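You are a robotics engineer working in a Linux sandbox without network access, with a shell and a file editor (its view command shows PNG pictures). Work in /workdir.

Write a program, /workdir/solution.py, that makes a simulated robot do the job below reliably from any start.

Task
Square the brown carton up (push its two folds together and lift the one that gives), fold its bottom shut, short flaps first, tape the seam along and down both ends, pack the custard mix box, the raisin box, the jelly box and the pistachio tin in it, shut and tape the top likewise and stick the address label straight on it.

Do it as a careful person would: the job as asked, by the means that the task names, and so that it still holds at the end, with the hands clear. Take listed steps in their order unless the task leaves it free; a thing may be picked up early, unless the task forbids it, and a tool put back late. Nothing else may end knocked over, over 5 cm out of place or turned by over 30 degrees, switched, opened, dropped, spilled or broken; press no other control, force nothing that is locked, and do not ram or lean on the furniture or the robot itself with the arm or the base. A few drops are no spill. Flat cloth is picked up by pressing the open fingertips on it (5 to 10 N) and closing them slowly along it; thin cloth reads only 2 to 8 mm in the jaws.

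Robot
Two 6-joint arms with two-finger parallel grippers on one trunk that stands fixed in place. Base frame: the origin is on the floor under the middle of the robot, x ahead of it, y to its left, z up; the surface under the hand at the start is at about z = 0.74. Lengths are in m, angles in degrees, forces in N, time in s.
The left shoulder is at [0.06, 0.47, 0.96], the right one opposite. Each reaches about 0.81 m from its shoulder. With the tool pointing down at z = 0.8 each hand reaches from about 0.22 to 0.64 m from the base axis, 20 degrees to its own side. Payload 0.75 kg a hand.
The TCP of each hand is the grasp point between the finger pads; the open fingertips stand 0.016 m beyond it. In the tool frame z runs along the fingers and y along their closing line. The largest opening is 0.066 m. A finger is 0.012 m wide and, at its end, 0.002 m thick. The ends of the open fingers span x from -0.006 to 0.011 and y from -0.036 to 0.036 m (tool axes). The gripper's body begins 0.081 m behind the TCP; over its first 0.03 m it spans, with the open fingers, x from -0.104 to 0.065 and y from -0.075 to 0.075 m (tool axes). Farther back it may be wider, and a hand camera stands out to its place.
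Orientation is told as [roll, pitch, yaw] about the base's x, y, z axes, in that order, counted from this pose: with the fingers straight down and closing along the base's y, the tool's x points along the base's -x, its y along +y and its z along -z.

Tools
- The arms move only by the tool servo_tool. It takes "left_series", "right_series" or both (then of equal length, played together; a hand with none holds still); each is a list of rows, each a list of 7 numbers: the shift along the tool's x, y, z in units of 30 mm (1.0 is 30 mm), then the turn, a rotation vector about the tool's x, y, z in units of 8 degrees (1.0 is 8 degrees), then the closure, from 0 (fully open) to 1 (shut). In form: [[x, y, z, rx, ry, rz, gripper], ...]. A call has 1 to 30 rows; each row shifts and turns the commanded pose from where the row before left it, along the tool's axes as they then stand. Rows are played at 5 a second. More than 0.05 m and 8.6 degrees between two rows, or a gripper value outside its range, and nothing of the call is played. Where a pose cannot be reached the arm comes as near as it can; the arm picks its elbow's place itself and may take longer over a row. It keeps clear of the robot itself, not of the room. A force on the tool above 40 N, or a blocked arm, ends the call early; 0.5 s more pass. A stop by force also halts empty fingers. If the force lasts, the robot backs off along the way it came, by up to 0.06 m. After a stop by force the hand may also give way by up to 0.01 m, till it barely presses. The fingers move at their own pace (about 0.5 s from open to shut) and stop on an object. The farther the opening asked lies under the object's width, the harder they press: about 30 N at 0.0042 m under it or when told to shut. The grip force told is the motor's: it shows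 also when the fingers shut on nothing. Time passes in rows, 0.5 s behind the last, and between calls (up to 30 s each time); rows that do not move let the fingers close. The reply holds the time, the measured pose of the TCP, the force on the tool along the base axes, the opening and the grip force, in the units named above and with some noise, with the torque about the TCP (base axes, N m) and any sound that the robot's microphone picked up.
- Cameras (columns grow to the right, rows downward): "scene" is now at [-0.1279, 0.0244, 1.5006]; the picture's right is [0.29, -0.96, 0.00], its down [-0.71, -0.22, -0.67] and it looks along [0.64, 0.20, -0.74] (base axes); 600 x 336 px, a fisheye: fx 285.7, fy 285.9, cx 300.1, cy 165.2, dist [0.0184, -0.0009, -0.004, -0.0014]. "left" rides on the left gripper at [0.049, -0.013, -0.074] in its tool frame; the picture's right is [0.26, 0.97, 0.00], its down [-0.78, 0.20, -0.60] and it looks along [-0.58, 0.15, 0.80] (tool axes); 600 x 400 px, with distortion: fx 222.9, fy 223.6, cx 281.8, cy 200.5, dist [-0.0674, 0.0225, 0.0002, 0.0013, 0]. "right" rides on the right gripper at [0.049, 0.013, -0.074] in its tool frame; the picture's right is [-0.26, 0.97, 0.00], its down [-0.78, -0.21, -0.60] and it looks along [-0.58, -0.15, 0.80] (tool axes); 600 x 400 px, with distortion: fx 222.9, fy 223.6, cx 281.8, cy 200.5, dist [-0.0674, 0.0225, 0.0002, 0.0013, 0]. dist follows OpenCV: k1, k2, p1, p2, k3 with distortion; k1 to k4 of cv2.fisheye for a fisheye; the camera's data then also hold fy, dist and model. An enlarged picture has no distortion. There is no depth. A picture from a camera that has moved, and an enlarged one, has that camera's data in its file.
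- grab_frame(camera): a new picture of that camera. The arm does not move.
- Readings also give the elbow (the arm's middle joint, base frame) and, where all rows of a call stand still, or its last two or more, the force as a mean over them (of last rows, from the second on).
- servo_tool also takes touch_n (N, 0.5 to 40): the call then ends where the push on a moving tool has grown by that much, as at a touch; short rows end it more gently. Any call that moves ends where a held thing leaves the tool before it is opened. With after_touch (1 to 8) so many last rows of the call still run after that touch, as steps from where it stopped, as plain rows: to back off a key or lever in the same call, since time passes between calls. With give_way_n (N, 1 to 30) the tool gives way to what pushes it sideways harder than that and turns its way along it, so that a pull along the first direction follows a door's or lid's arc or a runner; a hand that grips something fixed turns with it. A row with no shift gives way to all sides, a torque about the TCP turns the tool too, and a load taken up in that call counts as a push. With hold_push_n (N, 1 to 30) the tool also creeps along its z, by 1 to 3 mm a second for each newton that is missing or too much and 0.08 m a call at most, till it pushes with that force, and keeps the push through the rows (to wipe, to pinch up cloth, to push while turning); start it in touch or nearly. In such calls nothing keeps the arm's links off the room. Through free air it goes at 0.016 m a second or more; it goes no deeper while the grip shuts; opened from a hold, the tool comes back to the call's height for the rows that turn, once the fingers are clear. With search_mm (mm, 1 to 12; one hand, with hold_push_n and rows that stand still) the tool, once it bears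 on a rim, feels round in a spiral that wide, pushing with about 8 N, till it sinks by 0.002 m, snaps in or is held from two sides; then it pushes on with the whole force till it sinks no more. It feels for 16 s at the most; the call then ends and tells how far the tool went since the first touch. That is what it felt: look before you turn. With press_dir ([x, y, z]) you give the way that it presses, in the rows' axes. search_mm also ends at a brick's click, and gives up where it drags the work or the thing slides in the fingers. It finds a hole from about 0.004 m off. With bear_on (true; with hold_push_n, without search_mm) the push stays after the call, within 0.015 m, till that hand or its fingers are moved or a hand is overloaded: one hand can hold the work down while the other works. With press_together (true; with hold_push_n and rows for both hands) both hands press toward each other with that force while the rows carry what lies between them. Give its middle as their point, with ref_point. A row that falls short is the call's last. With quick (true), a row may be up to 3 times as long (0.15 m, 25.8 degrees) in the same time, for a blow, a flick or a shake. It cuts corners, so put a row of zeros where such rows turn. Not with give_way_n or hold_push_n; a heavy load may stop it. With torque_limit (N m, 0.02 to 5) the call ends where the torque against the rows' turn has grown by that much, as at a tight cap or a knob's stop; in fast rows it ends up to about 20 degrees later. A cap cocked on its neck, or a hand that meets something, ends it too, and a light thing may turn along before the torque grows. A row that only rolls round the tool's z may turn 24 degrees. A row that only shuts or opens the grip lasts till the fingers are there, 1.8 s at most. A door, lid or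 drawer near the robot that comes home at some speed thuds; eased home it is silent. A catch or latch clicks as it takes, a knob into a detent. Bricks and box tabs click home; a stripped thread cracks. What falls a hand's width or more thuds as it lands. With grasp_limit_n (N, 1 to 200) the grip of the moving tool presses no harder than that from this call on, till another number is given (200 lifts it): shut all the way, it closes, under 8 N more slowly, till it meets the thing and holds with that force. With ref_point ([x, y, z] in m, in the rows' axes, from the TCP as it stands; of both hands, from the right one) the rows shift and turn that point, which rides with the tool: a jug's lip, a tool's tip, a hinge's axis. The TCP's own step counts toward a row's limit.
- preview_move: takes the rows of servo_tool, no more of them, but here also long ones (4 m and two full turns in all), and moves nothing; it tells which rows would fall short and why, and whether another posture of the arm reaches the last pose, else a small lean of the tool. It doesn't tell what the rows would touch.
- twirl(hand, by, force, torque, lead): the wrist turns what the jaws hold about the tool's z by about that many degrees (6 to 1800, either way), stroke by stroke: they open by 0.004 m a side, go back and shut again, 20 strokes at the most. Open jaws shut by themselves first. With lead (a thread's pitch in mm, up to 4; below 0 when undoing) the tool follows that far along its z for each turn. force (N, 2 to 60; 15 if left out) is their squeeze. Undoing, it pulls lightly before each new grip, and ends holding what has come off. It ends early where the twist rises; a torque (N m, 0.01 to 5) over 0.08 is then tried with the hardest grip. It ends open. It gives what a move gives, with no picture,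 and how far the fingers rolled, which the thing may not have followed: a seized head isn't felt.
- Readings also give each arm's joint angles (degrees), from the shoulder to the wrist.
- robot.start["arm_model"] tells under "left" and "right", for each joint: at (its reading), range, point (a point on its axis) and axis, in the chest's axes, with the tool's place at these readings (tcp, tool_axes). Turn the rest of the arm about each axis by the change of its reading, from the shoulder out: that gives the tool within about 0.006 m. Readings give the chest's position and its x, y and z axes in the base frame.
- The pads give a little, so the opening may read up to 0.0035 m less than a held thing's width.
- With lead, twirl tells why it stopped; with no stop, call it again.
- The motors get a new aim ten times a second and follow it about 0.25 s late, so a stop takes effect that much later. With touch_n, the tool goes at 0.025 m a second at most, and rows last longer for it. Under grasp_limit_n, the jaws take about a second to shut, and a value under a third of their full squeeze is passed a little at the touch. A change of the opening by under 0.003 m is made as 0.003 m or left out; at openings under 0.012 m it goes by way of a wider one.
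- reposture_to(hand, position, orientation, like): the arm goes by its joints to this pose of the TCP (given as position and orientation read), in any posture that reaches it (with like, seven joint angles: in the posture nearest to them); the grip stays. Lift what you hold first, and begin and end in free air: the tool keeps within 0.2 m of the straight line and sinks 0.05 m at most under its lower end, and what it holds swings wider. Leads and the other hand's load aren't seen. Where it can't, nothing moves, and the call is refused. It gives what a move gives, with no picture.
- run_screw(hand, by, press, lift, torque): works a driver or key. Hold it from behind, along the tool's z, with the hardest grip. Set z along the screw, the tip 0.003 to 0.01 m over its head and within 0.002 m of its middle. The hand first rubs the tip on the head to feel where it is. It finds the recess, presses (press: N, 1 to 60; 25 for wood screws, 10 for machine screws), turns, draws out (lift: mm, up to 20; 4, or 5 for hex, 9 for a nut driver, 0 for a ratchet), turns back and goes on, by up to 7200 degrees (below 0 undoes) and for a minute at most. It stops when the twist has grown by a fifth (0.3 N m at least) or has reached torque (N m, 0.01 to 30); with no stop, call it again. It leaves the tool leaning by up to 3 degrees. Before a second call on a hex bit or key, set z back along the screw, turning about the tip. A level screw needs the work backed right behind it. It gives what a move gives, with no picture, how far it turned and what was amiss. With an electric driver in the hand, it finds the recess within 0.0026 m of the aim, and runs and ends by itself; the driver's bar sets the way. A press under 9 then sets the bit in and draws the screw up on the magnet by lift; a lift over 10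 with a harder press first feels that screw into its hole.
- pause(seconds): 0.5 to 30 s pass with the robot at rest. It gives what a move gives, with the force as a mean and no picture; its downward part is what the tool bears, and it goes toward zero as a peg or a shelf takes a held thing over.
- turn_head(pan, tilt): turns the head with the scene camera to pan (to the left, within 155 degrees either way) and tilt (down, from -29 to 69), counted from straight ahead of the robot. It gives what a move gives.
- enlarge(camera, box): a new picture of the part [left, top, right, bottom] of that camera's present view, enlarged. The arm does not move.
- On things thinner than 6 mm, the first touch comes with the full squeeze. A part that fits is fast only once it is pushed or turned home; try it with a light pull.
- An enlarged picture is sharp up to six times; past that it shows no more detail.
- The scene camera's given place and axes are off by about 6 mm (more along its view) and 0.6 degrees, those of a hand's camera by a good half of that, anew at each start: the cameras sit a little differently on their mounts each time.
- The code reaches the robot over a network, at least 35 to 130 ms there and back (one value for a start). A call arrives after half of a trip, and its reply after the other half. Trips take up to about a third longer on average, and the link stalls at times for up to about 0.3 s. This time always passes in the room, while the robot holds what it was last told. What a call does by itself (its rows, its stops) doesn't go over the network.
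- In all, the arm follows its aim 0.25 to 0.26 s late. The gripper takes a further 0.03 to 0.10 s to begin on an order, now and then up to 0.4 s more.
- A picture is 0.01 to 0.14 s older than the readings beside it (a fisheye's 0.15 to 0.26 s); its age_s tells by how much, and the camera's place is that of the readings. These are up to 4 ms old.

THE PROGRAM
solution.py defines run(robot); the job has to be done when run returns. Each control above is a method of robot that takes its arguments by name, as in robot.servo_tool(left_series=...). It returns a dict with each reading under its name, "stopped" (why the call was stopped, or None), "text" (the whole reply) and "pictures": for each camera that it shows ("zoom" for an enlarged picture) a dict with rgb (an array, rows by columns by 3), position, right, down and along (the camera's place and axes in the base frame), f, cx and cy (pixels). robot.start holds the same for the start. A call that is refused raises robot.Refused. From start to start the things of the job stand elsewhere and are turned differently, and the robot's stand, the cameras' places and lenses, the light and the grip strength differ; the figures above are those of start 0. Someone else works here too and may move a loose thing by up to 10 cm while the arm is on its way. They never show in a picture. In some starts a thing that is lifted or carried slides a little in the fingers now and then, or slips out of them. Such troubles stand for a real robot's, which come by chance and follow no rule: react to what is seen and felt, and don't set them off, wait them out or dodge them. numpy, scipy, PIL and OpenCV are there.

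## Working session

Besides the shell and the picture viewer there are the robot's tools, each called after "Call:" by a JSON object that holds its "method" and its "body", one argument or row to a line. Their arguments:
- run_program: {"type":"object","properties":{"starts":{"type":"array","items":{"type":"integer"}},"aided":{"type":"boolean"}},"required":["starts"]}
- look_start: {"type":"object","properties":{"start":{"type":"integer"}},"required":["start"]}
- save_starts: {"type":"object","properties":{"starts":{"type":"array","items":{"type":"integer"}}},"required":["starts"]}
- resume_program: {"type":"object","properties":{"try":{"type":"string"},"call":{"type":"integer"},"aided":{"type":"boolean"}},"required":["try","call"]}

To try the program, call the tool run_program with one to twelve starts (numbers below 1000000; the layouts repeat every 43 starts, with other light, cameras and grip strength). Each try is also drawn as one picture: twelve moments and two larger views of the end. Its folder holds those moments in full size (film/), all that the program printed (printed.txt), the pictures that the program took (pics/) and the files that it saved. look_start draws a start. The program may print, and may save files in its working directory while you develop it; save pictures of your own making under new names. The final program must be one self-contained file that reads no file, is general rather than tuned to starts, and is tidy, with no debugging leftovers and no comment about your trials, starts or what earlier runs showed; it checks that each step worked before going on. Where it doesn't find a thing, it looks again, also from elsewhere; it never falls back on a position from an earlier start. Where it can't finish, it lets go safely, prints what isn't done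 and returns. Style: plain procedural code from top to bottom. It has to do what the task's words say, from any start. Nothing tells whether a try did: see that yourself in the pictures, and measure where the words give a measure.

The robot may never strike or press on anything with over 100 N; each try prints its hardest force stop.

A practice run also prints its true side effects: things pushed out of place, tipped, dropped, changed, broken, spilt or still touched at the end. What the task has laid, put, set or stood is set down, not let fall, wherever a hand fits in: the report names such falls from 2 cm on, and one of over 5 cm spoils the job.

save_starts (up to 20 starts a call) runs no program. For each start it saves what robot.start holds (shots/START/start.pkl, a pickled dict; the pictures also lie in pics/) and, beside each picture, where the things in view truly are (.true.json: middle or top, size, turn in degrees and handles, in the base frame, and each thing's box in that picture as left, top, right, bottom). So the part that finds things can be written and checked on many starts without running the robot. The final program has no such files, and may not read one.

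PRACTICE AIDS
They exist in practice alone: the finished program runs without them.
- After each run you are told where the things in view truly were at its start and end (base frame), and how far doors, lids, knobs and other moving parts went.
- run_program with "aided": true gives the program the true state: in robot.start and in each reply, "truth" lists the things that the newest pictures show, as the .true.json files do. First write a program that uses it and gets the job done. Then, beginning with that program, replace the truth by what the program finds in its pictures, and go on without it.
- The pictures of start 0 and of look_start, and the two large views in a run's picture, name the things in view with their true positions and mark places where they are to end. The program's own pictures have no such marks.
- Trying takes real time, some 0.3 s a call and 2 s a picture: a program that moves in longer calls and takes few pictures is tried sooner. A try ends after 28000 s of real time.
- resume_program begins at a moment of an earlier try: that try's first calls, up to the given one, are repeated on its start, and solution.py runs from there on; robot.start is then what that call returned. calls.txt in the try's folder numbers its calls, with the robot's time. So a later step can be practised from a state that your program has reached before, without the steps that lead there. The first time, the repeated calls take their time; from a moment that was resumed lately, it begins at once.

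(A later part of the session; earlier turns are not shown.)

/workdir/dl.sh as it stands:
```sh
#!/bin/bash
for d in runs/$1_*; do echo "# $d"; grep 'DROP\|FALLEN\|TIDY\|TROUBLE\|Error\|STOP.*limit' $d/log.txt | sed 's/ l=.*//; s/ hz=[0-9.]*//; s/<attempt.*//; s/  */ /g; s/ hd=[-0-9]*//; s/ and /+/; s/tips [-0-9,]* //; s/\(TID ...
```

Call:
{"method": "run_program", "body": {
  "starts": [1,6,9,10,12,13,17,20],
  "aided": true
}}

```text
start 1: the program ran to its end; ended at 786 s after 443 calls; force stops 0; side effects: none; picture: runs/121_start1/film.png
truly, at the start (base frame, m): brown carton middle [0.396, -0.12, 0.742], turned -88.0 degrees; custard mix box middle [0.338, 0.145, 0.771], turned -87.0 degrees; brown carton inside top [0.349, -0.121, 0.818], turned -88.0 degrees; raisin box middle [0.448, 0.14, 0.765], turned -87.0 degrees; jelly box middle [0.448, 0.26, 0.764], turned -3.0 degrees; pistachio tin middle [0.338, 0.27, 0.771], turned -90.0 degrees; address label middle [0.591, 0.16, 0.815], turned -122.0 degrees; goods board middle [0.398, 0.2, 0.745], turned -90.0 degrees; brown carton left bottom flap middle [0.308, -0.093, 0.748], turned to 0.0 degrees (shut 90.0, open 0.0); brown carton front bottom flap middle [0.305, -0.123, 0.742], turned to 0.0 degrees (shut 90.0, open 0.0); brown carton left wall middle [0.395, -0.089, 0.748], turned to 2.0 degrees (shut 90.0, open 0.0); brown carton back bottom flap middle [0.31, -0.273, 0.751], turned to 0.0 degrees (shut 90.0, open 0.0); brown carton left top flap middle [0.482, -0.086, 0.748], turned to 0.0 degrees (shut 90.0, open 0.0); label feeder middle [0.613, 0.146, 0.777], turned -122.0 degrees; brown carton front top flap middle [0.487, -0.116, 0.742], turned to 0.0 degrees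 (shut 90.0, open 0.0); brown carton back wall middle [0.402, -0.269, 0.751], turned to 178.0 degrees (shut 90.0, open 0.0)
truly, at the end (base frame, m): brown carton middle [0.304, -0.242, 0.869], turned -58.0 degrees; custard mix box middle [0.338, 0.145, 0.771], turned -87.0 degrees; brown carton inside top [0.37, -0.201, 0.916], turned -58.0 degrees; raisin box middle [0.448, 0.14, 0.765], turned -87.0 degrees; jelly box middle [0.448, 0.26, 0.764], turned -3.0 degrees; pistachio tin middle [0.338, 0.27, 0.771], turned -90.0 degrees; address label middle [0.591, 0.16, 0.815], turned -122.0 degrees; brown carton right bottom flap middle [0.427, -0.294, 0.956], turned to -0.0 degrees (shut 90.0, open 0.0); red tape gun middle [0.526, -0.512, 0.769], turned 8.0 degrees; brown carton right wall middle [0.428, -0.293, 0.869], turned to 88.1 degrees (shut 90.0, open 0.0); brown carton front bottom flap middle [0.304, -0.242, 0.96], turned to -0.0 degrees (shut 90.0, open 0.0); goods board middle [0.398, 0.2, 0.745], turned -90.0 degrees; brown carton right top flap middle [0.427, -0.294, 0.782], turned to 0.1 degrees (shut 90.0, open 0.0)
truly, parts that move: brown carton left bottom flap turns from 90 (shut) to 0 (open) degrees: 0 at the start, 0 to 0.1 on the way, 0.1 at the end; brown carton front bottom flap turns from 90 (shut) to 0 (open) degrees: 0 at the start, 0 to 0 on the way, -0 at the end; brown carton left wall turns from 90 (shut) to 0 (open) degrees: 2 at the start, 2 to 134.1 on the way, 88.3 at the end; brown carton back bottom flap turns from 90 (shut) to 0 (open) degrees: 0 at the start, -12 to 0.3 on the way, -1.4 at the end; brown carton left top flap turns from 90 (shut) to 0 (open) degrees: 0 at the start, 0 to 0.1 on the way, 0.1 at the end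; brown carton front top flap turns from 90 (shut) to 0 (open) degrees: 0 at the start, 0 to 1.4 on the way, 1.4 at the end; brown carton back wall turns from 90 (shut) to 0 (open) degrees: 178 at the start, 45.9 to 178 on the way, 91.9 at the end; brown carton right bottom flap turns from 90 (shut) to 0 (open) degrees: -0 at the start, -0 to -0 on the way, -0 at the end

start 6: the program ran to its end; ended at 751 s after 473 calls; force stops 0; side effects: none; picture: runs/121_start6/film.png
truly, at the start (base frame, m): brown carton middle [0.381, -0.045, 0.742], turned -79.0 degrees; custard mix box middle [0.405, 0.32, 0.771], turned 113.0 degrees; brown carton inside top [0.335, -0.054, 0.818], turned -79.0 degrees; raisin box middle [0.3, 0.287, 0.765], turned 113.0 degrees; jelly box middle [0.341, 0.174, 0.764], turned -163.0 degrees; pistachio tin middle [0.448, 0.203, 0.771], turned 110.0 degrees; address label middle [0.615, 0.106, 0.815], turned -97.0 degrees; goods board middle [0.367, 0.248, 0.745], turned 110.0 degrees; brown carton left bottom flap middle [0.29, -0.032, 0.748], turned to 0.0 degrees (shut 90.0, open 0.0); brown carton front bottom flap middle [0.292, -0.063, 0.742], turned to 0.0 degrees (shut 90.0, open 0.0); brown carton left wall middle [0.375, -0.015, 0.748], turned to 2.0 degrees (shut 90.0, open 0.0); brown carton back bottom flap middle [0.321, -0.21, 0.751], turned to 0.0 degrees (shut 90.0, open 0.0); brown carton left top flap middle [0.461, 0.002, 0.748], turned to 0.0 degrees (shut 90.0, open 0.0); brown carton back wall middle [0.411, -0.192, 0.751], turned to 178.0 degrees (shut 90.0, open 0.0); brown carton front top flap middle [0.471, -0.027, 0.742], turned to 0.0 degrees (shut 90.0, open 0.0); brown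 carton back top flap middle [0.5, -0.174, 0.751], turned to 0.0 degrees (shut 90.0, open 0.0)
truly, at the end (base frame, m): brown carton middle [0.299, -0.187, 0.869], turned -65.0 degrees; custard mix box middle [0.405, 0.32, 0.771], turned 113.0 degrees; raisin box middle [0.3, 0.287, 0.765], turned 113.0 degrees; jelly box middle [0.341, 0.174, 0.764], turned -163.0 degrees; pistachio tin middle [0.448, 0.203, 0.771], turned 110.0 degrees; address label middle [0.615, 0.106, 0.815], turned -97.0 degrees; red tape gun middle [0.495, -0.526, 0.767], turned -93.0 degrees; goods board middle [0.367, 0.248, 0.745], turned 110.0 degrees; brown carton right bottom flap middle [0.416, -0.259, 0.956], turned to -0.0 degrees (shut 90.0, open 0.0); brown carton right wall middle [0.417, -0.259, 0.869], turned to 84.1 degrees (shut 90.0, open 0.0)
truly, parts that move: brown carton left bottom flap turns from 90 (shut) to 0 (open) degrees: 0 at the start, 0 to 0 on the way, 0 at the end; brown carton front bottom flap turns from 90 (shut) to 0 (open) degrees: 0 at the start, 0 to 0.1 on the way, 0 at the end; brown carton left wall turns from 90 (shut) to 0 (open) degrees: 2 at the start, 2 to 134.3 on the way, 89 at the end; brown carton back bottom flap turns from 90 (shut) to 0 (open) degrees: 0 at the start, -11.5 to 0 on the way, -1.2 at the end; brown carton left top flap turns from 90 (shut) to 0 (open) degrees: 0 at the start, 0 to 0 on the way, -0 at the end; brown carton back wall turns from 90 (shut) to 0 (open) degrees: 178 at the start, 45.7 to 178 on the way, 95.9 at the end; brown carton front top flap turns from 90 (shut) to 0 (open) degrees: 0 at the start, 0 to 1.4 on the way, 1.3 at the end; brown carton back top flap turns from 90 (shut) to 0 (open) degrees: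 0 at the start, 0 to 0.1 on the way, 0.1 at the end

start 9: the program ran to its end; ended at 926 s after 532 calls; force stops 0; side effects: none; picture: runs/121_start9/film.png
truly, at the start (base frame, m): brown carton middle [0.402, -0.173, 0.742], turned -91.0 degrees; custard mix box middle [0.319, 0.089, 0.771], turned -91.0 degrees; brown carton inside top [0.355, -0.172, 0.818], turned -91.0 degrees; raisin box middle [0.428, 0.076, 0.765], turned -91.0 degrees; jelly box middle [0.438, 0.195, 0.764], turned -7.0 degrees; pistachio tin middle [0.329, 0.214, 0.771], turned -94.0 degrees; address label middle [0.623, 0.057, 0.815], turned -116.0 degrees; brown carton left bottom flap middle [0.315, -0.141, 0.748], turned to 0.0 degrees (shut 90.0, open 0.0); brown carton front bottom flap middle [0.311, -0.171, 0.742], turned to 0.0 degrees (shut 90.0, open 0.0); brown carton left wall middle [0.403, -0.143, 0.748], turned to 2.0 degrees (shut 90.0, open 0.0); brown carton left top flap middle [0.49, -0.145, 0.748], turned to 0.0 degrees (shut 90.0, open 0.0); brown carton front top flap middle [0.493, -0.175, 0.742], turned to 0.0 degrees (shut 90.0, open 0.0); brown carton back bottom flap middle [0.307, -0.321, 0.751], turned to 0.0 degrees (shut 90.0, open 0.0); brown carton back wall middle [0.399, -0.323, 0.751], turned to 178.0 degrees (shut 90.0, open 0.0); goods board middle [0.383, 0.139, 0.745], turned -94.0 degrees; brown carton back top flap middle [0.49, -0.325, 0.751], turned to 0.0 degrees (shut 90.0, open 0.0)
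truly, at the end (base frame, m): brown carton middle [0.28, -0.209, 0.869], turned -45.0 degrees; custard mix box middle [0.319, 0.089, 0.771], turned -91.0 degrees; raisin box middle [0.428, 0.076, 0.765], turned -91.0 degrees; jelly box middle [0.438, 0.195, 0.764], turned -7.0 degrees; address label middle [0.623, 0.057, 0.815], turned -116.0 degrees; red tape gun middle [0.455, -0.582, 0.769], turned -3.0 degrees; brown carton right wall middle [0.416, -0.235, 0.869], turned to 83.8 degrees (shut 90.0, open 0.0); brown carton right bottom flap middle [0.415, -0.235, 0.956], turned to 0.0 degrees (shut 90.0, open 0.0); brown carton right top flap middle [0.415, -0.235, 0.782], turned to 0.5 degrees (shut 90.0, open 0.0); brown carton front bottom flap middle [0.28, -0.209, 0.96], turned to 0.2 degrees (shut 90.0, open 0.0); brown carton front top flap middle [0.281, -0.208, 0.778], turned to 1.1 degrees (shut 90.0, open 0.0)
truly, parts that move: brown carton left bottom flap turns from 90 (shut) to 0 (open) degrees: 0 at the start, 0 to 0 on the way, 0 at the end; brown carton front bottom flap turns from 90 (shut) to 0 (open) degrees: 0 at the start, 0 to 0.2 on the way, 0.2 at the end; brown carton left wall turns from 90 (shut) to 0 (open) degrees: 2 at the start, 2 to 135 on the way, 89.3 at the end; brown carton left top flap turns from 90 (shut) to 0 (open) degrees: 0 at the start, 0 to 0 on the way, -0 at the end; brown carton front top flap turns from 90 (shut) to 0 (open) degrees: 0 at the start, 0 to 1.4 on the way, 1.1 at the end; brown carton back bottom flap turns from 90 (shut) to 0 (open) degrees: 0 at the start, -10.7 to 0 on the way, -1.4 at the end; brown carton back wall turns from 90 (shut) to 0 (open) degrees: 178 at the start, 45 to 178 on the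 way, 96.2 at the end; brown carton back top flap turns from 90 (shut) to 0 (open) degrees: 0 at the start, 0 to 0.2 on the way, 0.2 at the end

start 10: the program ran to its end; ended at 815 s after 413 calls; force stops 0; side effects: none; picture: runs/121_start10/film.png
truly, at the start (base frame, m): brown carton middle [0.441, -0.085, 0.742], turned -109.0 degrees; custard mix box middle [0.288, 0.145, 0.771], turned -87.0 degrees; brown carton inside top [0.397, -0.07, 0.818], turned -109.0 degrees; raisin box middle [0.398, 0.14, 0.765], turned -87.0 degrees; jelly box middle [0.398, 0.26, 0.764], turned -3.0 degrees; pistachio tin middle [0.288, 0.27, 0.771], turned -90.0 degrees; address label middle [0.572, 0.15, 0.815], turned -90.0 degrees; goods board middle [0.348, 0.2, 0.745], turned -90.0 degrees; brown carton left bottom flap middle [0.368, -0.028, 0.748], turned to 0.0 degrees (shut 90.0, open 0.0); brown carton front bottom flap middle [0.355, -0.055, 0.742], turned to 0.0 degrees (shut 90.0, open 0.0); label feeder middle [0.598, 0.15, 0.777], turned -90.0 degrees; brown carton back bottom flap middle [0.307, -0.197, 0.751], turned to 0.0 degrees (shut 90.0, open 0.0); brown carton left wall middle [0.451, -0.056, 0.748], turned to 2.0 degrees (shut 90.0, open 0.0); brown carton back wall middle [0.393, -0.227, 0.751], turned to 178.0 degrees (shut 90.0, open 0.0); brown carton left top flap middle [0.534, -0.084, 0.748], turned to 0.0 degrees (shut 90.0, open 0.0); brown carton front top flap middle [0.528, -0.114, 0.742], turned to 0.0 degrees (shut 90.0, open 0.0)
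truly, at the end (base frame, m): brown carton middle [0.31, -0.246, 0.869], turned -58.0 degrees; custard mix box middle [0.288, 0.145, 0.771], turned -87.0 degrees; brown carton inside top [0.375, -0.204, 0.916], turned -58.0 degrees; raisin box middle [0.398, 0.14, 0.765], turned -87.0 degrees; jelly box middle [0.398, 0.26, 0.764], turned -3.0 degrees; pistachio tin middle [0.288, 0.27, 0.771], turned -90.0 degrees; address label middle [0.572, 0.15, 0.815], turned -90.0 degrees; red tape gun middle [0.476, -0.49, 0.769], turned 11.0 degrees; brown carton right wall middle [0.433, -0.297, 0.869], turned to 87.6 degrees (shut 90.0, open 0.0); brown carton right bottom flap middle [0.433, -0.297, 0.956], turned to -0.0 degrees (shut 90.0, open 0.0); brown carton right top flap middle [0.433, -0.297, 0.782], turned to 0.0 degrees (shut 90.0, open 0.0); brown carton front bottom flap middle [0.31, -0.245, 0.96], turned to 0.0 degrees (shut 90.0, open 0.0); brown carton front top flap middle [0.31, -0.245, 0.778], turned to 1.3 degrees (shut 90.0, open 0.0); brown carton back wall middle [0.443, -0.169, 0.869], turned to 92.4 degrees (shut 90.0, open 0.0); brown carton back bottom flap middle [0.443, -0.168, 0.96], turned to -1.1 degrees (shut 90.0, open 0.0); brown carton back top flap middle [0.443, -0.169, 0.778], turned to 0.0 degrees (shut 90.0, open 0.0)
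truly, parts that move: brown carton left bottom flap turns from 90 (shut) to 0 (open) degrees: 0 at the start, 0 to 0 on the way, 0 at the end; brown carton front bottom flap turns from 90 (shut) to 0 (open) degrees: 0 at the start, 0 to 0 on the way, 0 at the end; brown carton back bottom flap turns from 90 (shut) to 0 (open) degrees: 0 at the start, -11.5 to 0 on the way, -1.1 at the end; brown carton left wall turns from 90 (shut) to 0 (open) degrees: 2 at the start, 2 to 133.5 on the way, 87.6 at the end; brown carton back wall turns from 90 (shut) to 0 (open) degrees: 178 at the start, 46.5 to 178 on the way, 92.4 at the end; brown carton left top flap turns from 90 (shut) to 0 (open) degrees: 0 at the start, 0 to 0 on the way, -0 at the end; brown carton front top flap turns from 90 (shut) to 0 (open) degrees: 0 at the start, 0 to 1.3 on the way, 1.3 at the end; brown carton right bottom flap turns from 90 (shut) to 0 (open) degrees: -0 at the start, -0 to -0 on the way, -0 at the end

start 12: the program ran to its end; ended at 958 s after 506 calls; force stops 1, the hardest at 40 N; side effects: none; picture: runs/121_start12/film.png
truly, at the start (base frame, m): brown carton middle [0.424, -0.077, 0.742], turned -96.0 degrees; custard mix box middle [0.291, 0.18, 0.771], turned -95.0 degrees; brown carton inside top [0.377, -0.073, 0.818], turned -96.0 degrees; raisin box middle [0.399, 0.161, 0.765], turned -95.0 degrees; jelly box middle [0.415, 0.28, 0.764], turned -11.0 degrees; pistachio tin middle [0.307, 0.304, 0.771], turned -98.0 degrees; address label middle [0.545, 0.141, 0.815], turned -83.0 degrees; brown carton left bottom flap middle [0.34, -0.039, 0.748], turned to 0.0 degrees (shut 90.0, open 0.0); brown carton front bottom flap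 middle [0.333, -0.068, 0.742], turned to 0.0 degrees (shut 90.0, open 0.0); brown carton left wall middle [0.427, -0.047, 0.748], turned to 2.0 degrees (shut 90.0, open 0.0); brown carton back bottom flap middle [0.319, -0.217, 0.751], turned to 0.0 degrees (shut 90.0, open 0.0); brown carton back wall middle [0.409, -0.226, 0.751], turned to 178.0 degrees (shut 90.0, open 0.0); goods board middle [0.358, 0.227, 0.745], turned -98.0 degrees; brown carton left top flap middle [0.514, -0.056, 0.748], turned to 0.0 degrees (shut 90.0, open 0.0); brown carton front top flap middle [0.515, -0.086, 0.742], turned to 0.0 degrees (shut 90.0, open 0.0); brown carton back top flap middle [0.5, -0.235, 0.751], turned to 0.0 degrees (shut 90.0, open 0.0)
truly, at the end (base frame, m): brown carton middle [0.272, -0.196, 0.869], turned -58.0 degrees; custard mix box middle [0.291, 0.18, 0.771], turned -95.0 degrees; brown carton inside top [0.337, -0.155, 0.916], turned -58.0 degrees; raisin box middle [0.399, 0.161, 0.765], turned -95.0 degrees; jelly box middle [0.415, 0.28, 0.764], turned -11.0 degrees; pistachio tin middle [0.307, 0.304, 0.771], turned -98.0 degrees; address label middle [0.545, 0.141, 0.815], turned -83.0 degrees; red tape gun middle [0.452, -0.53, 0.769], turned 3.0 degrees; goods board middle [0.358, 0.227, 0.745], turned -98.0 degrees; brown carton right bottom flap middle [0.394, -0.246, 0.956], turned to 0.0 degrees (shut 90.0, open 0.0); brown carton front bottom flap middle [0.272, -0.196, 0.96], turned to 0.0 degrees (shut 90.0, open 0.0)
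truly, parts that move: brown carton left bottom flap turns from 90 (shut) to 0 (open) degrees: 0 at the start, 0 to 0 on the way, 0 at the end; brown carton front bottom flap turns from 90 (shut) to 0 (open) degrees: 0 at the start, 0 to 0 on the way, 0 at the end; brown carton left wall turns from 90 (shut) to 0 (open) degrees: 2 at the start, 2 to 135 on the way, 88.9 at the end; brown carton back bottom flap turns from 90 (shut) to 0 (open) degrees: 0 at the start, -11.8 to 0 on the way, -1.5 at the end; brown carton back wall turns from 90 (shut) to 0 (open) degrees: 178 at the start, 45 to 178 on the way, 91.2 at the end; brown carton left top flap turns from 90 (shut) to 0 (open) degrees: 0 at the start, 0 to 0 on the way, 0 at the end; brown carton front top flap turns from 90 (shut) to 0 (open) degrees: 0 at the start, 0 to 1.4 on the way, 1.3 at the end; brown carton back top flap turns from 90 (shut) to 0 (open) degrees: 0 at the start, 0 to 0 on the way, 0 at the end

start 13: the program ran to its end; ended at 850 s after 461 calls; force stops 0; side effects: none; picture: runs/121_start13/film.png
truly, at the start (base frame, m): custard mix box middle [0.311, 0.177, 0.771], turned -86.0 degrees; brown carton inside top [0.348, -0.043, 0.818], turned -76.0 degrees; raisin box middle [0.421, 0.174, 0.765], turned -86.0 degrees; jelly box middle [0.419, 0.294, 0.764], turned -2.0 degrees; pistachio tin middle [0.309, 0.302, 0.771], turned -89.0 degrees; address label middle [0.632, 0.216, 0.815], turned -97.0 degrees; goods board middle [0.37, 0.233, 0.745], turned -89.0 degrees; brown carton left bottom flap middle [0.301, -0.023, 0.748], turned to 0.0 degrees (shut 90.0, open 0.0); brown carton front bottom flap middle [0.305, -0.053, 0.742], turned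 to 0.0 degrees (shut 90.0, open 0.0); brown carton left wall middle [0.386, -0.002, 0.748], turned to 2.0 degrees (shut 90.0, open 0.0); brown carton back bottom flap middle [0.34, -0.199, 0.751], turned to 0.0 degrees (shut 90.0, open 0.0); label feeder middle [0.658, 0.213, 0.777], turned -97.0 degrees; brown carton back wall middle [0.429, -0.177, 0.751], turned to 178.0 degrees (shut 90.0, open 0.0); brown carton left top flap middle [0.471, 0.018, 0.748], turned to 0.0 degrees (shut 90.0, open 0.0); brown carton front top flap middle [0.482, -0.01, 0.742], turned to 0.0 degrees (shut 90.0, open 0.0); brown carton back top flap middle [0.518, -0.156, 0.751], turned to 0.0 degrees (shut 90.0, open 0.0)
truly, at the end (base frame, m): brown carton middle [0.273, -0.189, 0.869], turned -65.0 degrees; custard mix box middle [0.311, 0.177, 0.771], turned -86.0 degrees; raisin box middle [0.421, 0.174, 0.765], turned -86.0 degrees; jelly box middle [0.419, 0.294, 0.764], turned -2.0 degrees; pistachio tin middle [0.309, 0.302, 0.771], turned -89.0 degrees; address label middle [0.632, 0.216, 0.815], turned -97.0 degrees; goods board middle [0.37, 0.233, 0.745], turned -89.0 degrees; red tape gun middle [0.517, -0.472, 0.769], turned -16.0 degrees; brown carton right bottom flap middle [0.389, -0.254, 0.956], turned to 0.0 degrees (shut 90.0, open 0.0); brown carton right wall middle [0.389, -0.254, 0.869], turned to 88.9 degrees (shut 90.0, open 0.0)
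truly, parts that move: brown carton left bottom flap turns from 90 (shut) to 0 (open) degrees: 0 at the start, 0 to 0 on the way, 0 at the end; brown carton front bottom flap turns from 90 (shut) to 0 (open) degrees: 0 at the start, 0 to 0 on the way, 0 at the end; brown carton left wall turns from 90 (shut) to 0 (open) degrees: 2 at the start, 2 to 135 on the way, 89.6 at the end; brown carton back bottom flap turns from 90 (shut) to 0 (open) degrees: 0 at the start, -9.9 to 0 on the way, -1 at the end; brown carton back wall turns from 90 (shut) to 0 (open) degrees: 178 at the start, 45 to 178 on the way, 91.1 at the end; brown carton left top flap turns from 90 (shut) to 0 (open) degrees: 0 at the start, 0 to 0 on the way, 0 at the end; brown carton front top flap turns from 90 (shut) to 0 (open) degrees: 0 at the start, 0 to 1.4 on the way, 1.3 at the end; brown carton back top flap turns from 90 (shut) to 0 (open) degrees: 0 at the start, 0 to 0 on the way, 0 at the end

start 17: the program ran to its end; ended at 775 s after 414 calls; force stops 0; side effects: none; picture: runs/121_start17/film.png
truly, at the start (base frame, m): brown carton middle [0.401, -0.031, 0.742], turned -71.0 degrees; custard mix box middle [0.324, 0.178, 0.771], turned -88.0 degrees; brown carton inside top [0.356, -0.046, 0.818], turned -71.0 degrees; raisin box middle [0.434, 0.171, 0.765], turned -88.0 degrees; jelly box middle [0.435, 0.291, 0.764], turned -4.0 degrees; pistachio tin middle [0.325, 0.303, 0.771], turned -91.0 degrees; address label middle [0.603, 0.163, 0.815], turned -59.0 degrees; goods board middle [0.384, 0.232, 0.745], turned -91.0 degrees; brown carton left bottom flap middle [0.308, -0.031, 0.748], turned to 0.0 degrees (shut 90.0, open 0.0); brown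 carton left wall middle [0.391, -0.003, 0.748], turned to 2.0 degrees (shut 90.0, open 0.0); brown carton front bottom flap middle [0.314, -0.06, 0.742], turned to 0.0 degrees (shut 90.0, open 0.0); brown carton left top flap middle [0.474, 0.025, 0.748], turned to 0.0 degrees (shut 90.0, open 0.0); brown carton back bottom flap middle [0.362, -0.202, 0.751], turned to 0.0 degrees (shut 90.0, open 0.0); brown carton back wall middle [0.449, -0.173, 0.751], turned to 178.0 degrees (shut 90.0, open 0.0); brown carton front top flap middle [0.487, -0.002, 0.742], turned to 0.0 degrees (shut 90.0, open 0.0); brown carton back top flap middle [0.535, -0.144, 0.751], turned to 0.0 degrees (shut 90.0, open 0.0)
truly, at the end (base frame, m): brown carton middle [0.297, -0.196, 0.869], turned -59.0 degrees; custard mix box middle [0.324, 0.178, 0.771], turned -88.0 degrees; brown carton inside top [0.363, -0.157, 0.916], turned -59.0 degrees; raisin box middle [0.434, 0.171, 0.765], turned -88.0 degrees; jelly box middle [0.435, 0.291, 0.764], turned -4.0 degrees; pistachio tin middle [0.325, 0.303, 0.771], turned -91.0 degrees; address label middle [0.603, 0.163, 0.815], turned -59.0 degrees; red tape gun middle [0.508, -0.416, 0.769], turned -8.0 degrees; brown carton right wall middle [0.421, -0.256, 0.869], turned to 83.8 degrees (shut 90.0, open 0.0); brown carton right bottom flap middle [0.42, -0.256, 0.956], turned to -0.0 degrees (shut 90.0, open 0.0); brown carton right top flap middle [0.42, -0.255, 0.782], turned to 1.5 degrees (shut 90.0, open 0.0); brown carton front bottom flap middle [0.297, -0.196, 0.96], turned to 0.1 degrees (shut 90.0, open 0.0); brown carton back wall middle [0.436, -0.132, 0.869], turned to 96.2 degrees (shut 90.0, open 0.0); brown carton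 back bottom flap middle [0.437, -0.132, 0.96], turned to -1.2 degrees (shut 90.0, open 0.0); brown carton front top flap middle [0.297, -0.195, 0.778], turned to 1.1 degrees (shut 90.0, open 0.0); brown carton back top flap middle [0.436, -0.132, 0.778], turned to 0.1 degrees (shut 90.0, open 0.0)
truly, parts that move: brown carton left bottom flap turns from 90 (shut) to 0 (open) degrees: 0 at the start, 0 to 0 on the way, 0 at the end; brown carton left wall turns from 90 (shut) to 0 (open) degrees: 2 at the start, 2 to 134.3 on the way, 87.6 at the end; brown carton front bottom flap turns from 90 (shut) to 0 (open) degrees: 0 at the start, 0 to 0.1 on the way, 0.1 at the end; brown carton left top flap turns from 90 (shut) to 0 (open) degrees: 0 at the start, 0 to 0 on the way, -0 at the end; brown carton back bottom flap turns from 90 (shut) to 0 (open) degrees: 0 at the start, -10.4 to 0 on the way, -1.2 at the end; brown carton back wall turns from 90 (shut) to 0 (open) degrees: 178 at the start, 45.7 to 178 on the way, 96.2 at the end; brown carton front top flap turns from 90 (shut) to 0 (open) degrees: 0 at the start, 0 to 1.3 on the way, 1.1 at the end; brown carton back top flap turns from 90 (shut) to 0 (open) degrees: 0 at the start, 0 to 0.1 on the way, 0.1 at the end

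start 20: the program ran to its end; ended at 542 s after 350 calls; force stops 0; side effects: none; picture: runs/121_start20/film.png
truly, at the start (base frame, m): custard mix box middle [0.32, 0.103, 0.771], turned -93.0 degrees; brown carton inside top [0.398, -0.125, 0.818], turned -94.0 degrees; raisin box middle [0.429, 0.087, 0.765], turned -93.0 degrees; jelly box middle [0.442, 0.206, 0.764], turned -9.0 degrees; pistachio tin middle [0.333, 0.227, 0.771], turned -96.0 degrees; address label middle [0.661, 0.092, 0.815], turned -115.0 degrees; brown carton left bottom flap middle [0.36, -0.091, 0.748], turned to 0.0 degrees (shut 90.0, open 0.0); brown carton front bottom flap middle [0.353, -0.121, 0.742], turned to 0.0 degrees (shut 90.0, open 0.0); brown carton back bottom flap middle [0.342, -0.271, 0.751], turned to 0.0 degrees (shut 90.0, open 0.0); brown carton left wall middle [0.447, -0.098, 0.748], turned to 2.0 degrees (shut 90.0, open 0.0); brown carton back wall middle [0.433, -0.278, 0.751], turned to 178.0 degrees (shut 90.0, open 0.0); goods board middle [0.386, 0.152, 0.745], turned -96.0 degrees; brown carton left top flap middle [0.534, -0.105, 0.748], turned to 0.0 degrees (shut 90.0, open 0.0); brown carton front top flap middle [0.536, -0.135, 0.742], turned to 0.0 degrees (shut 90.0, open 0.0); brown carton back top flap middle [0.524, -0.285, 0.751], turned to 0.0 degrees (shut 90.0, open 0.0)
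truly, at the end (base frame, m): brown carton middle [0.319, -0.242, 0.869], turned -57.0 degrees; custard mix box middle [0.32, 0.103, 0.771], turned -93.0 degrees; brown carton inside top [0.383, -0.2, 0.916], turned -57.0 degrees; raisin box middle [0.429, 0.087, 0.765], turned -93.0 degrees; jelly box middle [0.442, 0.206, 0.764], turned -9.0 degrees; pistachio tin middle [0.333, 0.227, 0.771], turned -96.0 degrees; address label middle [0.661, 0.092, 0.815], turned -115.0 degrees; red tape gun middle [0.501, -0.513, 0.767], turned -79.0 degrees; brown carton right bottom flap middle [0.442, -0.291, 0.956], turned to -0.0 degrees (shut 90.0, open 0.0); brown carton front bottom flap middle [0.319, -0.242, 0.96], turned to 0.0 degrees (shut 90.0, open 0.0); brown carton right wall middle [0.442, -0.29, 0.869], turned to 89.4 degrees (shut 90.0, open 0.0); brown carton right top flap middle [0.442, -0.291, 0.782], turned to 0.0 degrees (shut 90.0, open 0.0); goods board middle [0.386, 0.152, 0.745], turned -96.0 degrees
truly, parts that move: brown carton left bottom flap turns from 90 (shut) to 0 (open) degrees: 0 at the start, 0 to 0 on the way, 0 at the end; brown carton front bottom flap turns from 90 (shut) to 0 (open) degrees: 0 at the start, 0 to 0 on the way, 0 at the end; brown carton back bottom flap turns from 90 (shut) to 0 (open) degrees: 0 at the start, -10.2 to 0 on the way, -1.4 at the end; brown carton left wall turns from 90 (shut) to 0 (open) degrees: 2 at the start, 2 to 134.9 on the way, 89.4 at the end; brown carton back wall turns from 90 (shut) to 0 (open) degrees: 178 at the start, 45.1 to 178 on the way, 90.6 at the end; brown carton left top flap turns from 90 (shut) to 0 (open) degrees: 0 at the start, 0 to 0 on the way, 0 at the end; brown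 carton front top flap turns from 90 (shut) to 0 (open) degrees: 0 at the start, 0 to 1.4 on the way, 1.4 at the end; brown carton back top flap turns from 90 (shut) to 0 (open) degrees: 0 at the start, 0 to 0 on the way, 0 at the end
```

```bash
cd /workdir; ./dl.sh 121 22
```

```text
# runs/121_start1
DROP [134] leg 1 0.4 -> c=587,-433,767 yaw=-106.0 tilt=176
FALLEN 170 hub+handle c=601,-433,767 yaw=-108.0 tilt=176
FALLEN 200 hub+handle c=491,-540,767 yaw=-108.0 tilt=176
FALLEN 232 hub+handle c=434,-595,767 yaw=-108.0 tilt=176
TIDY 255 True c=523,-513,769 yaw=9.0 tilt=0
DROP [275] leg 2 0.8 -> c=503,-431,827 yaw=131.0 tilt=90
FALLEN 299 roll+roller c=503,-431,827 yaw=131.0 tilt=90
FALLEN 317 hub+handle c=433,-477,767 yaw=76.0 tilt=176
TIDY 340 True c=544,-514,769 yaw=8.0 tilt=0
DROP [360] leg 4 0.2 -> c=361,-448,769 yaw=20.0 tilt=0
FALLEN 372 plate c=361,-448,769 yaw=20.0 tilt=0
FALLEN 391 plate c=485,-535,769 yaw=20.0 tilt=0
TIDY 412 True c=526,-513,769 yaw=9.0 tilt=0
TROUBLE [425] drop: the right hand cannot reach [ 0.48 -0.468 1.04 ] swing:306<drop_once:2345
TIDY 442 True c=526,-512,769 yaw=8.0 tilt=0
# runs/121_start10
DROP [144] leg 3 0.5 -> c=587,-403,767 yaw=-84.0 tilt=176
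FALLEN 156 hub+handle c=592,-401,767 yaw=-85.0 tilt=176
FALLEN 176 hub+handle c=509,-517,768 yaw=-75.0 tilt=174
FALLEN 196 hub+handle c=459,-586,767 yaw=-74.0 tilt=176
TIDY 218 True c=489,-483,769 yaw=10.0 tilt=0
DROP [239] leg 2 0.8 -> c=508,-432,827 yaw=126.0 tilt=90
FALLEN 251 roll+roller c=508,-432,827 yaw=126.0 tilt=90
FALLEN 269 hub+handle c=451,-458,767 yaw=66.0 tilt=176
TIDY 291 True c=486,-483,769 yaw=10.0 tilt=0
TROUBLE [304] drop: the right hand cannot reach [ 0.48 -0.468 1.04 ] swing:306<drop_once:2345
TIDY 323 True c=477,-485,769 yaw=11.0 tilt=0
DROP [343] leg 1 0.8 -> unseen
FALLEN 355 plate c=618,-412,769 yaw=148.0 tilt=0
FALLEN 373 plate c=492,-467,769 yaw=158.0 tilt=0
FALLEN 391 plate c=422,-509,769 yaw=170.0 tilt=0
TIDY 412 True c=476,-490,769 yaw=11.0 tilt=0
# runs/121_start12
DROP [145] leg 4 0.7 -> c=327,-383,767 yaw=38.0 tilt=176
FALLEN 157 hub c=327,-383,767 yaw=38.0 tilt=176
STOP 163 stopped in row 5 (right hand): the force on the tool passed its limit at 40 N (the readings are from after the
TROUBLE [163] tidy: a move was stopped in row 5 (right hand): the force on the tool passed its limit at 40 N (the readings are fro
FALLEN 186 hub c=336,-397,767 yaw=37.0 tilt=176
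FALLEN 204 hub c=454,-507,767 yaw=33.0 tilt=176
TIDY 226 True c=457,-529,769 yaw=2.0 tilt=0
DROP [246] leg 3 0.6 -> c=585,-426,767 yaw=-124.0 tilt=176
FALLEN 258 hub+handle c=585,-426,767 yaw=-124.0 tilt=176
FALLEN 277 hub+handle c=473,-538,767 yaw=-121.0 tilt=176
TIDY 299 True c=458,-533,769 yaw=1.0 tilt=0
DROP [319] leg 1 0.7 -> unseen
FALLEN 331 plate c=615,-402,769 yaw=151.0 tilt=0
FALLEN 350 plate c=481,-481,769 yaw=152.0 tilt=0
FALLEN 368 plate c=413,-527,769 yaw=152.0 tilt=0
TIDY 389 True c=443,-527,769 yaw=2.0 tilt=0
DROP [409] leg 1 0.6 -> c=636,-543,767 yaw=-171.0 tilt=175
FALLEN 445 hub+handle c=642,-555,767 yaw=-173.0 tilt=175
FALLEN 464 hub+handle c=486,-565,767 yaw=-170.0 tilt=176
FALLEN 483 hub+handle c=409,-568,767 yaw=-171.0 tilt=175
TIDY 505 True c=452,-530,769 yaw=3.0 tilt=0
# runs/121_start13
DROP [141] leg 2 0.5 -> c=454,-380,827 yaw=133.0 tilt=90
FALLEN 153 roll+roller c=454,-380,827 yaw=133.0 tilt=90
FALLEN 171 hub+handle c=387,-438,767 yaw=74.0 tilt=176
FALLEN 189 hub+handle c=458,-509,767 yaw=71.0 tilt=176
TIDY 210 True c=523,-472,769 yaw=-17.0 tilt=0
DROP [229] leg 2 0.5 -> c=516,-441,789 yaw=151.0 tilt=90
FALLEN 241 roll+handle c=516,-441,789 yaw=151.0 tilt=90
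FALLEN 260 hub+handle c=486,-475,767 yaw=154.0 tilt=176
FALLEN 291 hub+handle c=425,-510,767 yaw=-174.0 tilt=176
TIDY 315 True c=520,-473,769 yaw=-17.0 tilt=0
DROP [335] leg 4 0.9 -> c=434,-499,769 yaw=-22.0 tilt=0
FALLEN 347 plate c=434,-499,769 yaw=-22.0 tilt=0
FALLEN 365 plate c=490,-562,769 yaw=-24.0 tilt=0
TIDY 386 True c=529,-479,769 yaw=-17.0 tilt=0
DROP [404] leg 1 0.5 -> c=616,-507,767 yaw=-153.0 tilt=176
FALLEN 416 hub c=616,-507,767 yaw=-153.0 tilt=176
FALLEN 435 hub+handle c=469,-554,767 yaw=-152.0 tilt=176
TIDY 460 True c=517,-472,769 yaw=-16.0 tilt=0
# runs/121_start17
DROP [142] leg 4 0.1 -> c=408,-318,767 yaw=16.0 tilt=176
FALLEN 154 hub+handle c=406,-314,767 yaw=15.0 tilt=175
FALLEN 174 hub+handle c=457,-453,767 yaw=10.0 tilt=176
FALLEN 192 hub c=485,-537,767 yaw=2.0 tilt=175
TIDY 214 True c=515,-412,769 yaw=-8.0 tilt=0
DROP [236] leg 2 0.8 -> c=510,-437,827 yaw=123.0 tilt=90
FALLEN 248 roll+roller c=510,-437,827 yaw=123.0 tilt=90
FALLEN 267 hub+handle c=460,-473,767 yaw=82.0 tilt=176
TIDY 289 True c=503,-412,769 yaw=-8.0 tilt=0
TROUBLE [300] drop: a move was stopped in row 5 (right hand): the held thing left the tool; the commanded pose is now the measured
FALLEN 324 plate c=489,-418,769 yaw=-7.0 tilt=0
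TIDY 325 True c=489,-418,769 yaw=-7.0 tilt=0
DROP [345] leg 3 0.0 -> unseen
FALLEN 357 plate c=587,-329,769 yaw=173.0 tilt=0
FALLEN 375 plate c=484,-454,769 yaw=174.0 tilt=0
FALLEN 394 plate c=413,-532,769 yaw=-174.0 tilt=0
TIDY 413 True c=508,-416,769 yaw=-8.0 tilt=0
# runs/121_start20
DROP [142] leg 0 0.1 -> c=392,-489,789 yaw=-1.0 tilt=90
FALLEN 154 roll+handle c=392,-489,789 yaw=-1.0 tilt=90
FALLEN 173 plate c=377,-553,769 yaw=-19.0 tilt=0
FALLEN 192 plate c=504,-552,769 yaw=-19.0 tilt=0
TIDY 193 True c=504,-552,769 yaw=-19.0 tilt=0
DROP [213] leg 1 0.4 -> c=601,-411,767 yaw=-100.0 tilt=176
FALLEN 225 hub+handle c=606,-410,767 yaw=-100.0 tilt=174
TROUBLE [279] tidy: the tape gun is not to be seen find_fallen_gun:1658<right_fallen_gun:1680<tidy:2337
TROUBLE [338] tidy: the tape gun is not to be seen find_fallen_gun:1658<right_fallen_gun:1680<tidy:2337
TIDY 349 False c=501,-513,767 yaw=-79.0 tilt=176
# runs/121_start6
DROP [126] leg 3 0.8 -> c=431,-311,767 yaw=7.0 tilt=176
FALLEN 138 hub+handle c=429,-307,767 yaw=7.0 tilt=176
FALLEN 158 hub c=466,-446,768 yaw=0.0 tilt=174
FALLEN 189 hub c=493,-541,767 yaw=-8.0 tilt=176
TIDY 211 True c=466,-525,769 yaw=2.0 tilt=0
DROP [231] leg 0 0.5 -> c=341,-469,789 yaw=6.0 tilt=90
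FALLEN 243 roll+handle c=341,-469,789 yaw=6.0 tilt=90
FALLEN 273 plate c=335,-533,769 yaw=-13.0 tilt=0
FALLEN 293 plate c=494,-556,769 yaw=-13.0 tilt=0
TIDY 314 True c=463,-524,769 yaw=2.0 tilt=0
DROP [334] leg 3 0.7 -> c=568,-389,767 yaw=-93.0 tilt=176
FALLEN 346 hub+handle c=572,-388,767 yaw=-94.0 tilt=176
TROUBLE [402] tidy: the tape gun is not to be seen find_fallen_gun:1658<right_fallen_gun:1680<tidy:2337
TROUBLE [461] tidy: the tape gun is not to be seen find_fallen_gun:1658<right_fallen_gun:1680<tidy:2337
TIDY 472 False c=495,-526,767 yaw=-93.0 tilt=176
# runs/121_start9
DROP [143] leg 0 0.5 -> c=326,-534,769 yaw=-58.0 tilt=0
FALLEN 155 plate c=326,-534,769 yaw=-58.0 tilt=0
FALLEN 173 plate c=473,-584,769 yaw=-58.0 tilt=0
TIDY 194 True c=463,-583,769 yaw=-2.0 tilt=0
DROP [213] leg 2 0.8 -> c=500,-459,827 yaw=99.0 tilt=90
TROUBLE [261] tidy: the tape gun is not to be seen find_fallen_gun:1658<right_fallen_gun:1680<tidy:2337
FALLEN 296 roll+roller c=500,-459,827 yaw=99.0 tilt=90
FALLEN 314 plate c=578,-458,769 yaw=131.0 tilt=0
FALLEN 332 plate c=435,-510,769 yaw=133.0 tilt=0
TIDY 352 True c=458,-586,769 yaw=-2.0 tilt=0
DROP [372] leg 0 0.7 -> c=357,-487,769 yaw=-30.0 tilt=0
FALLEN 384 plate c=357,-487,769 yaw=-30.0 tilt=0
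FALLEN 403 plate c=486,-568,769 yaw=-30.0 tilt=0
TIDY 423 True c=458,-584,769 yaw=-4.0 tilt=0
DROP [443] leg 3 0.7 -> c=524,-315,789 yaw=-93.0 tilt=90
FALLEN 455 roll+handle c=524,-315,789 yaw=-93.0 tilt=90
FALLEN 473 plate c=457,-307,769 yaw=-114.0 tilt=0
FALLEN 493 plate c=443,-469,769 yaw=-114.0 tilt=0
FALLEN 511 plate c=433,-594,769 yaw=-114.0 tilt=0
TIDY 531 True c=455,-582,769 yaw=-3.0 tilt=0
```

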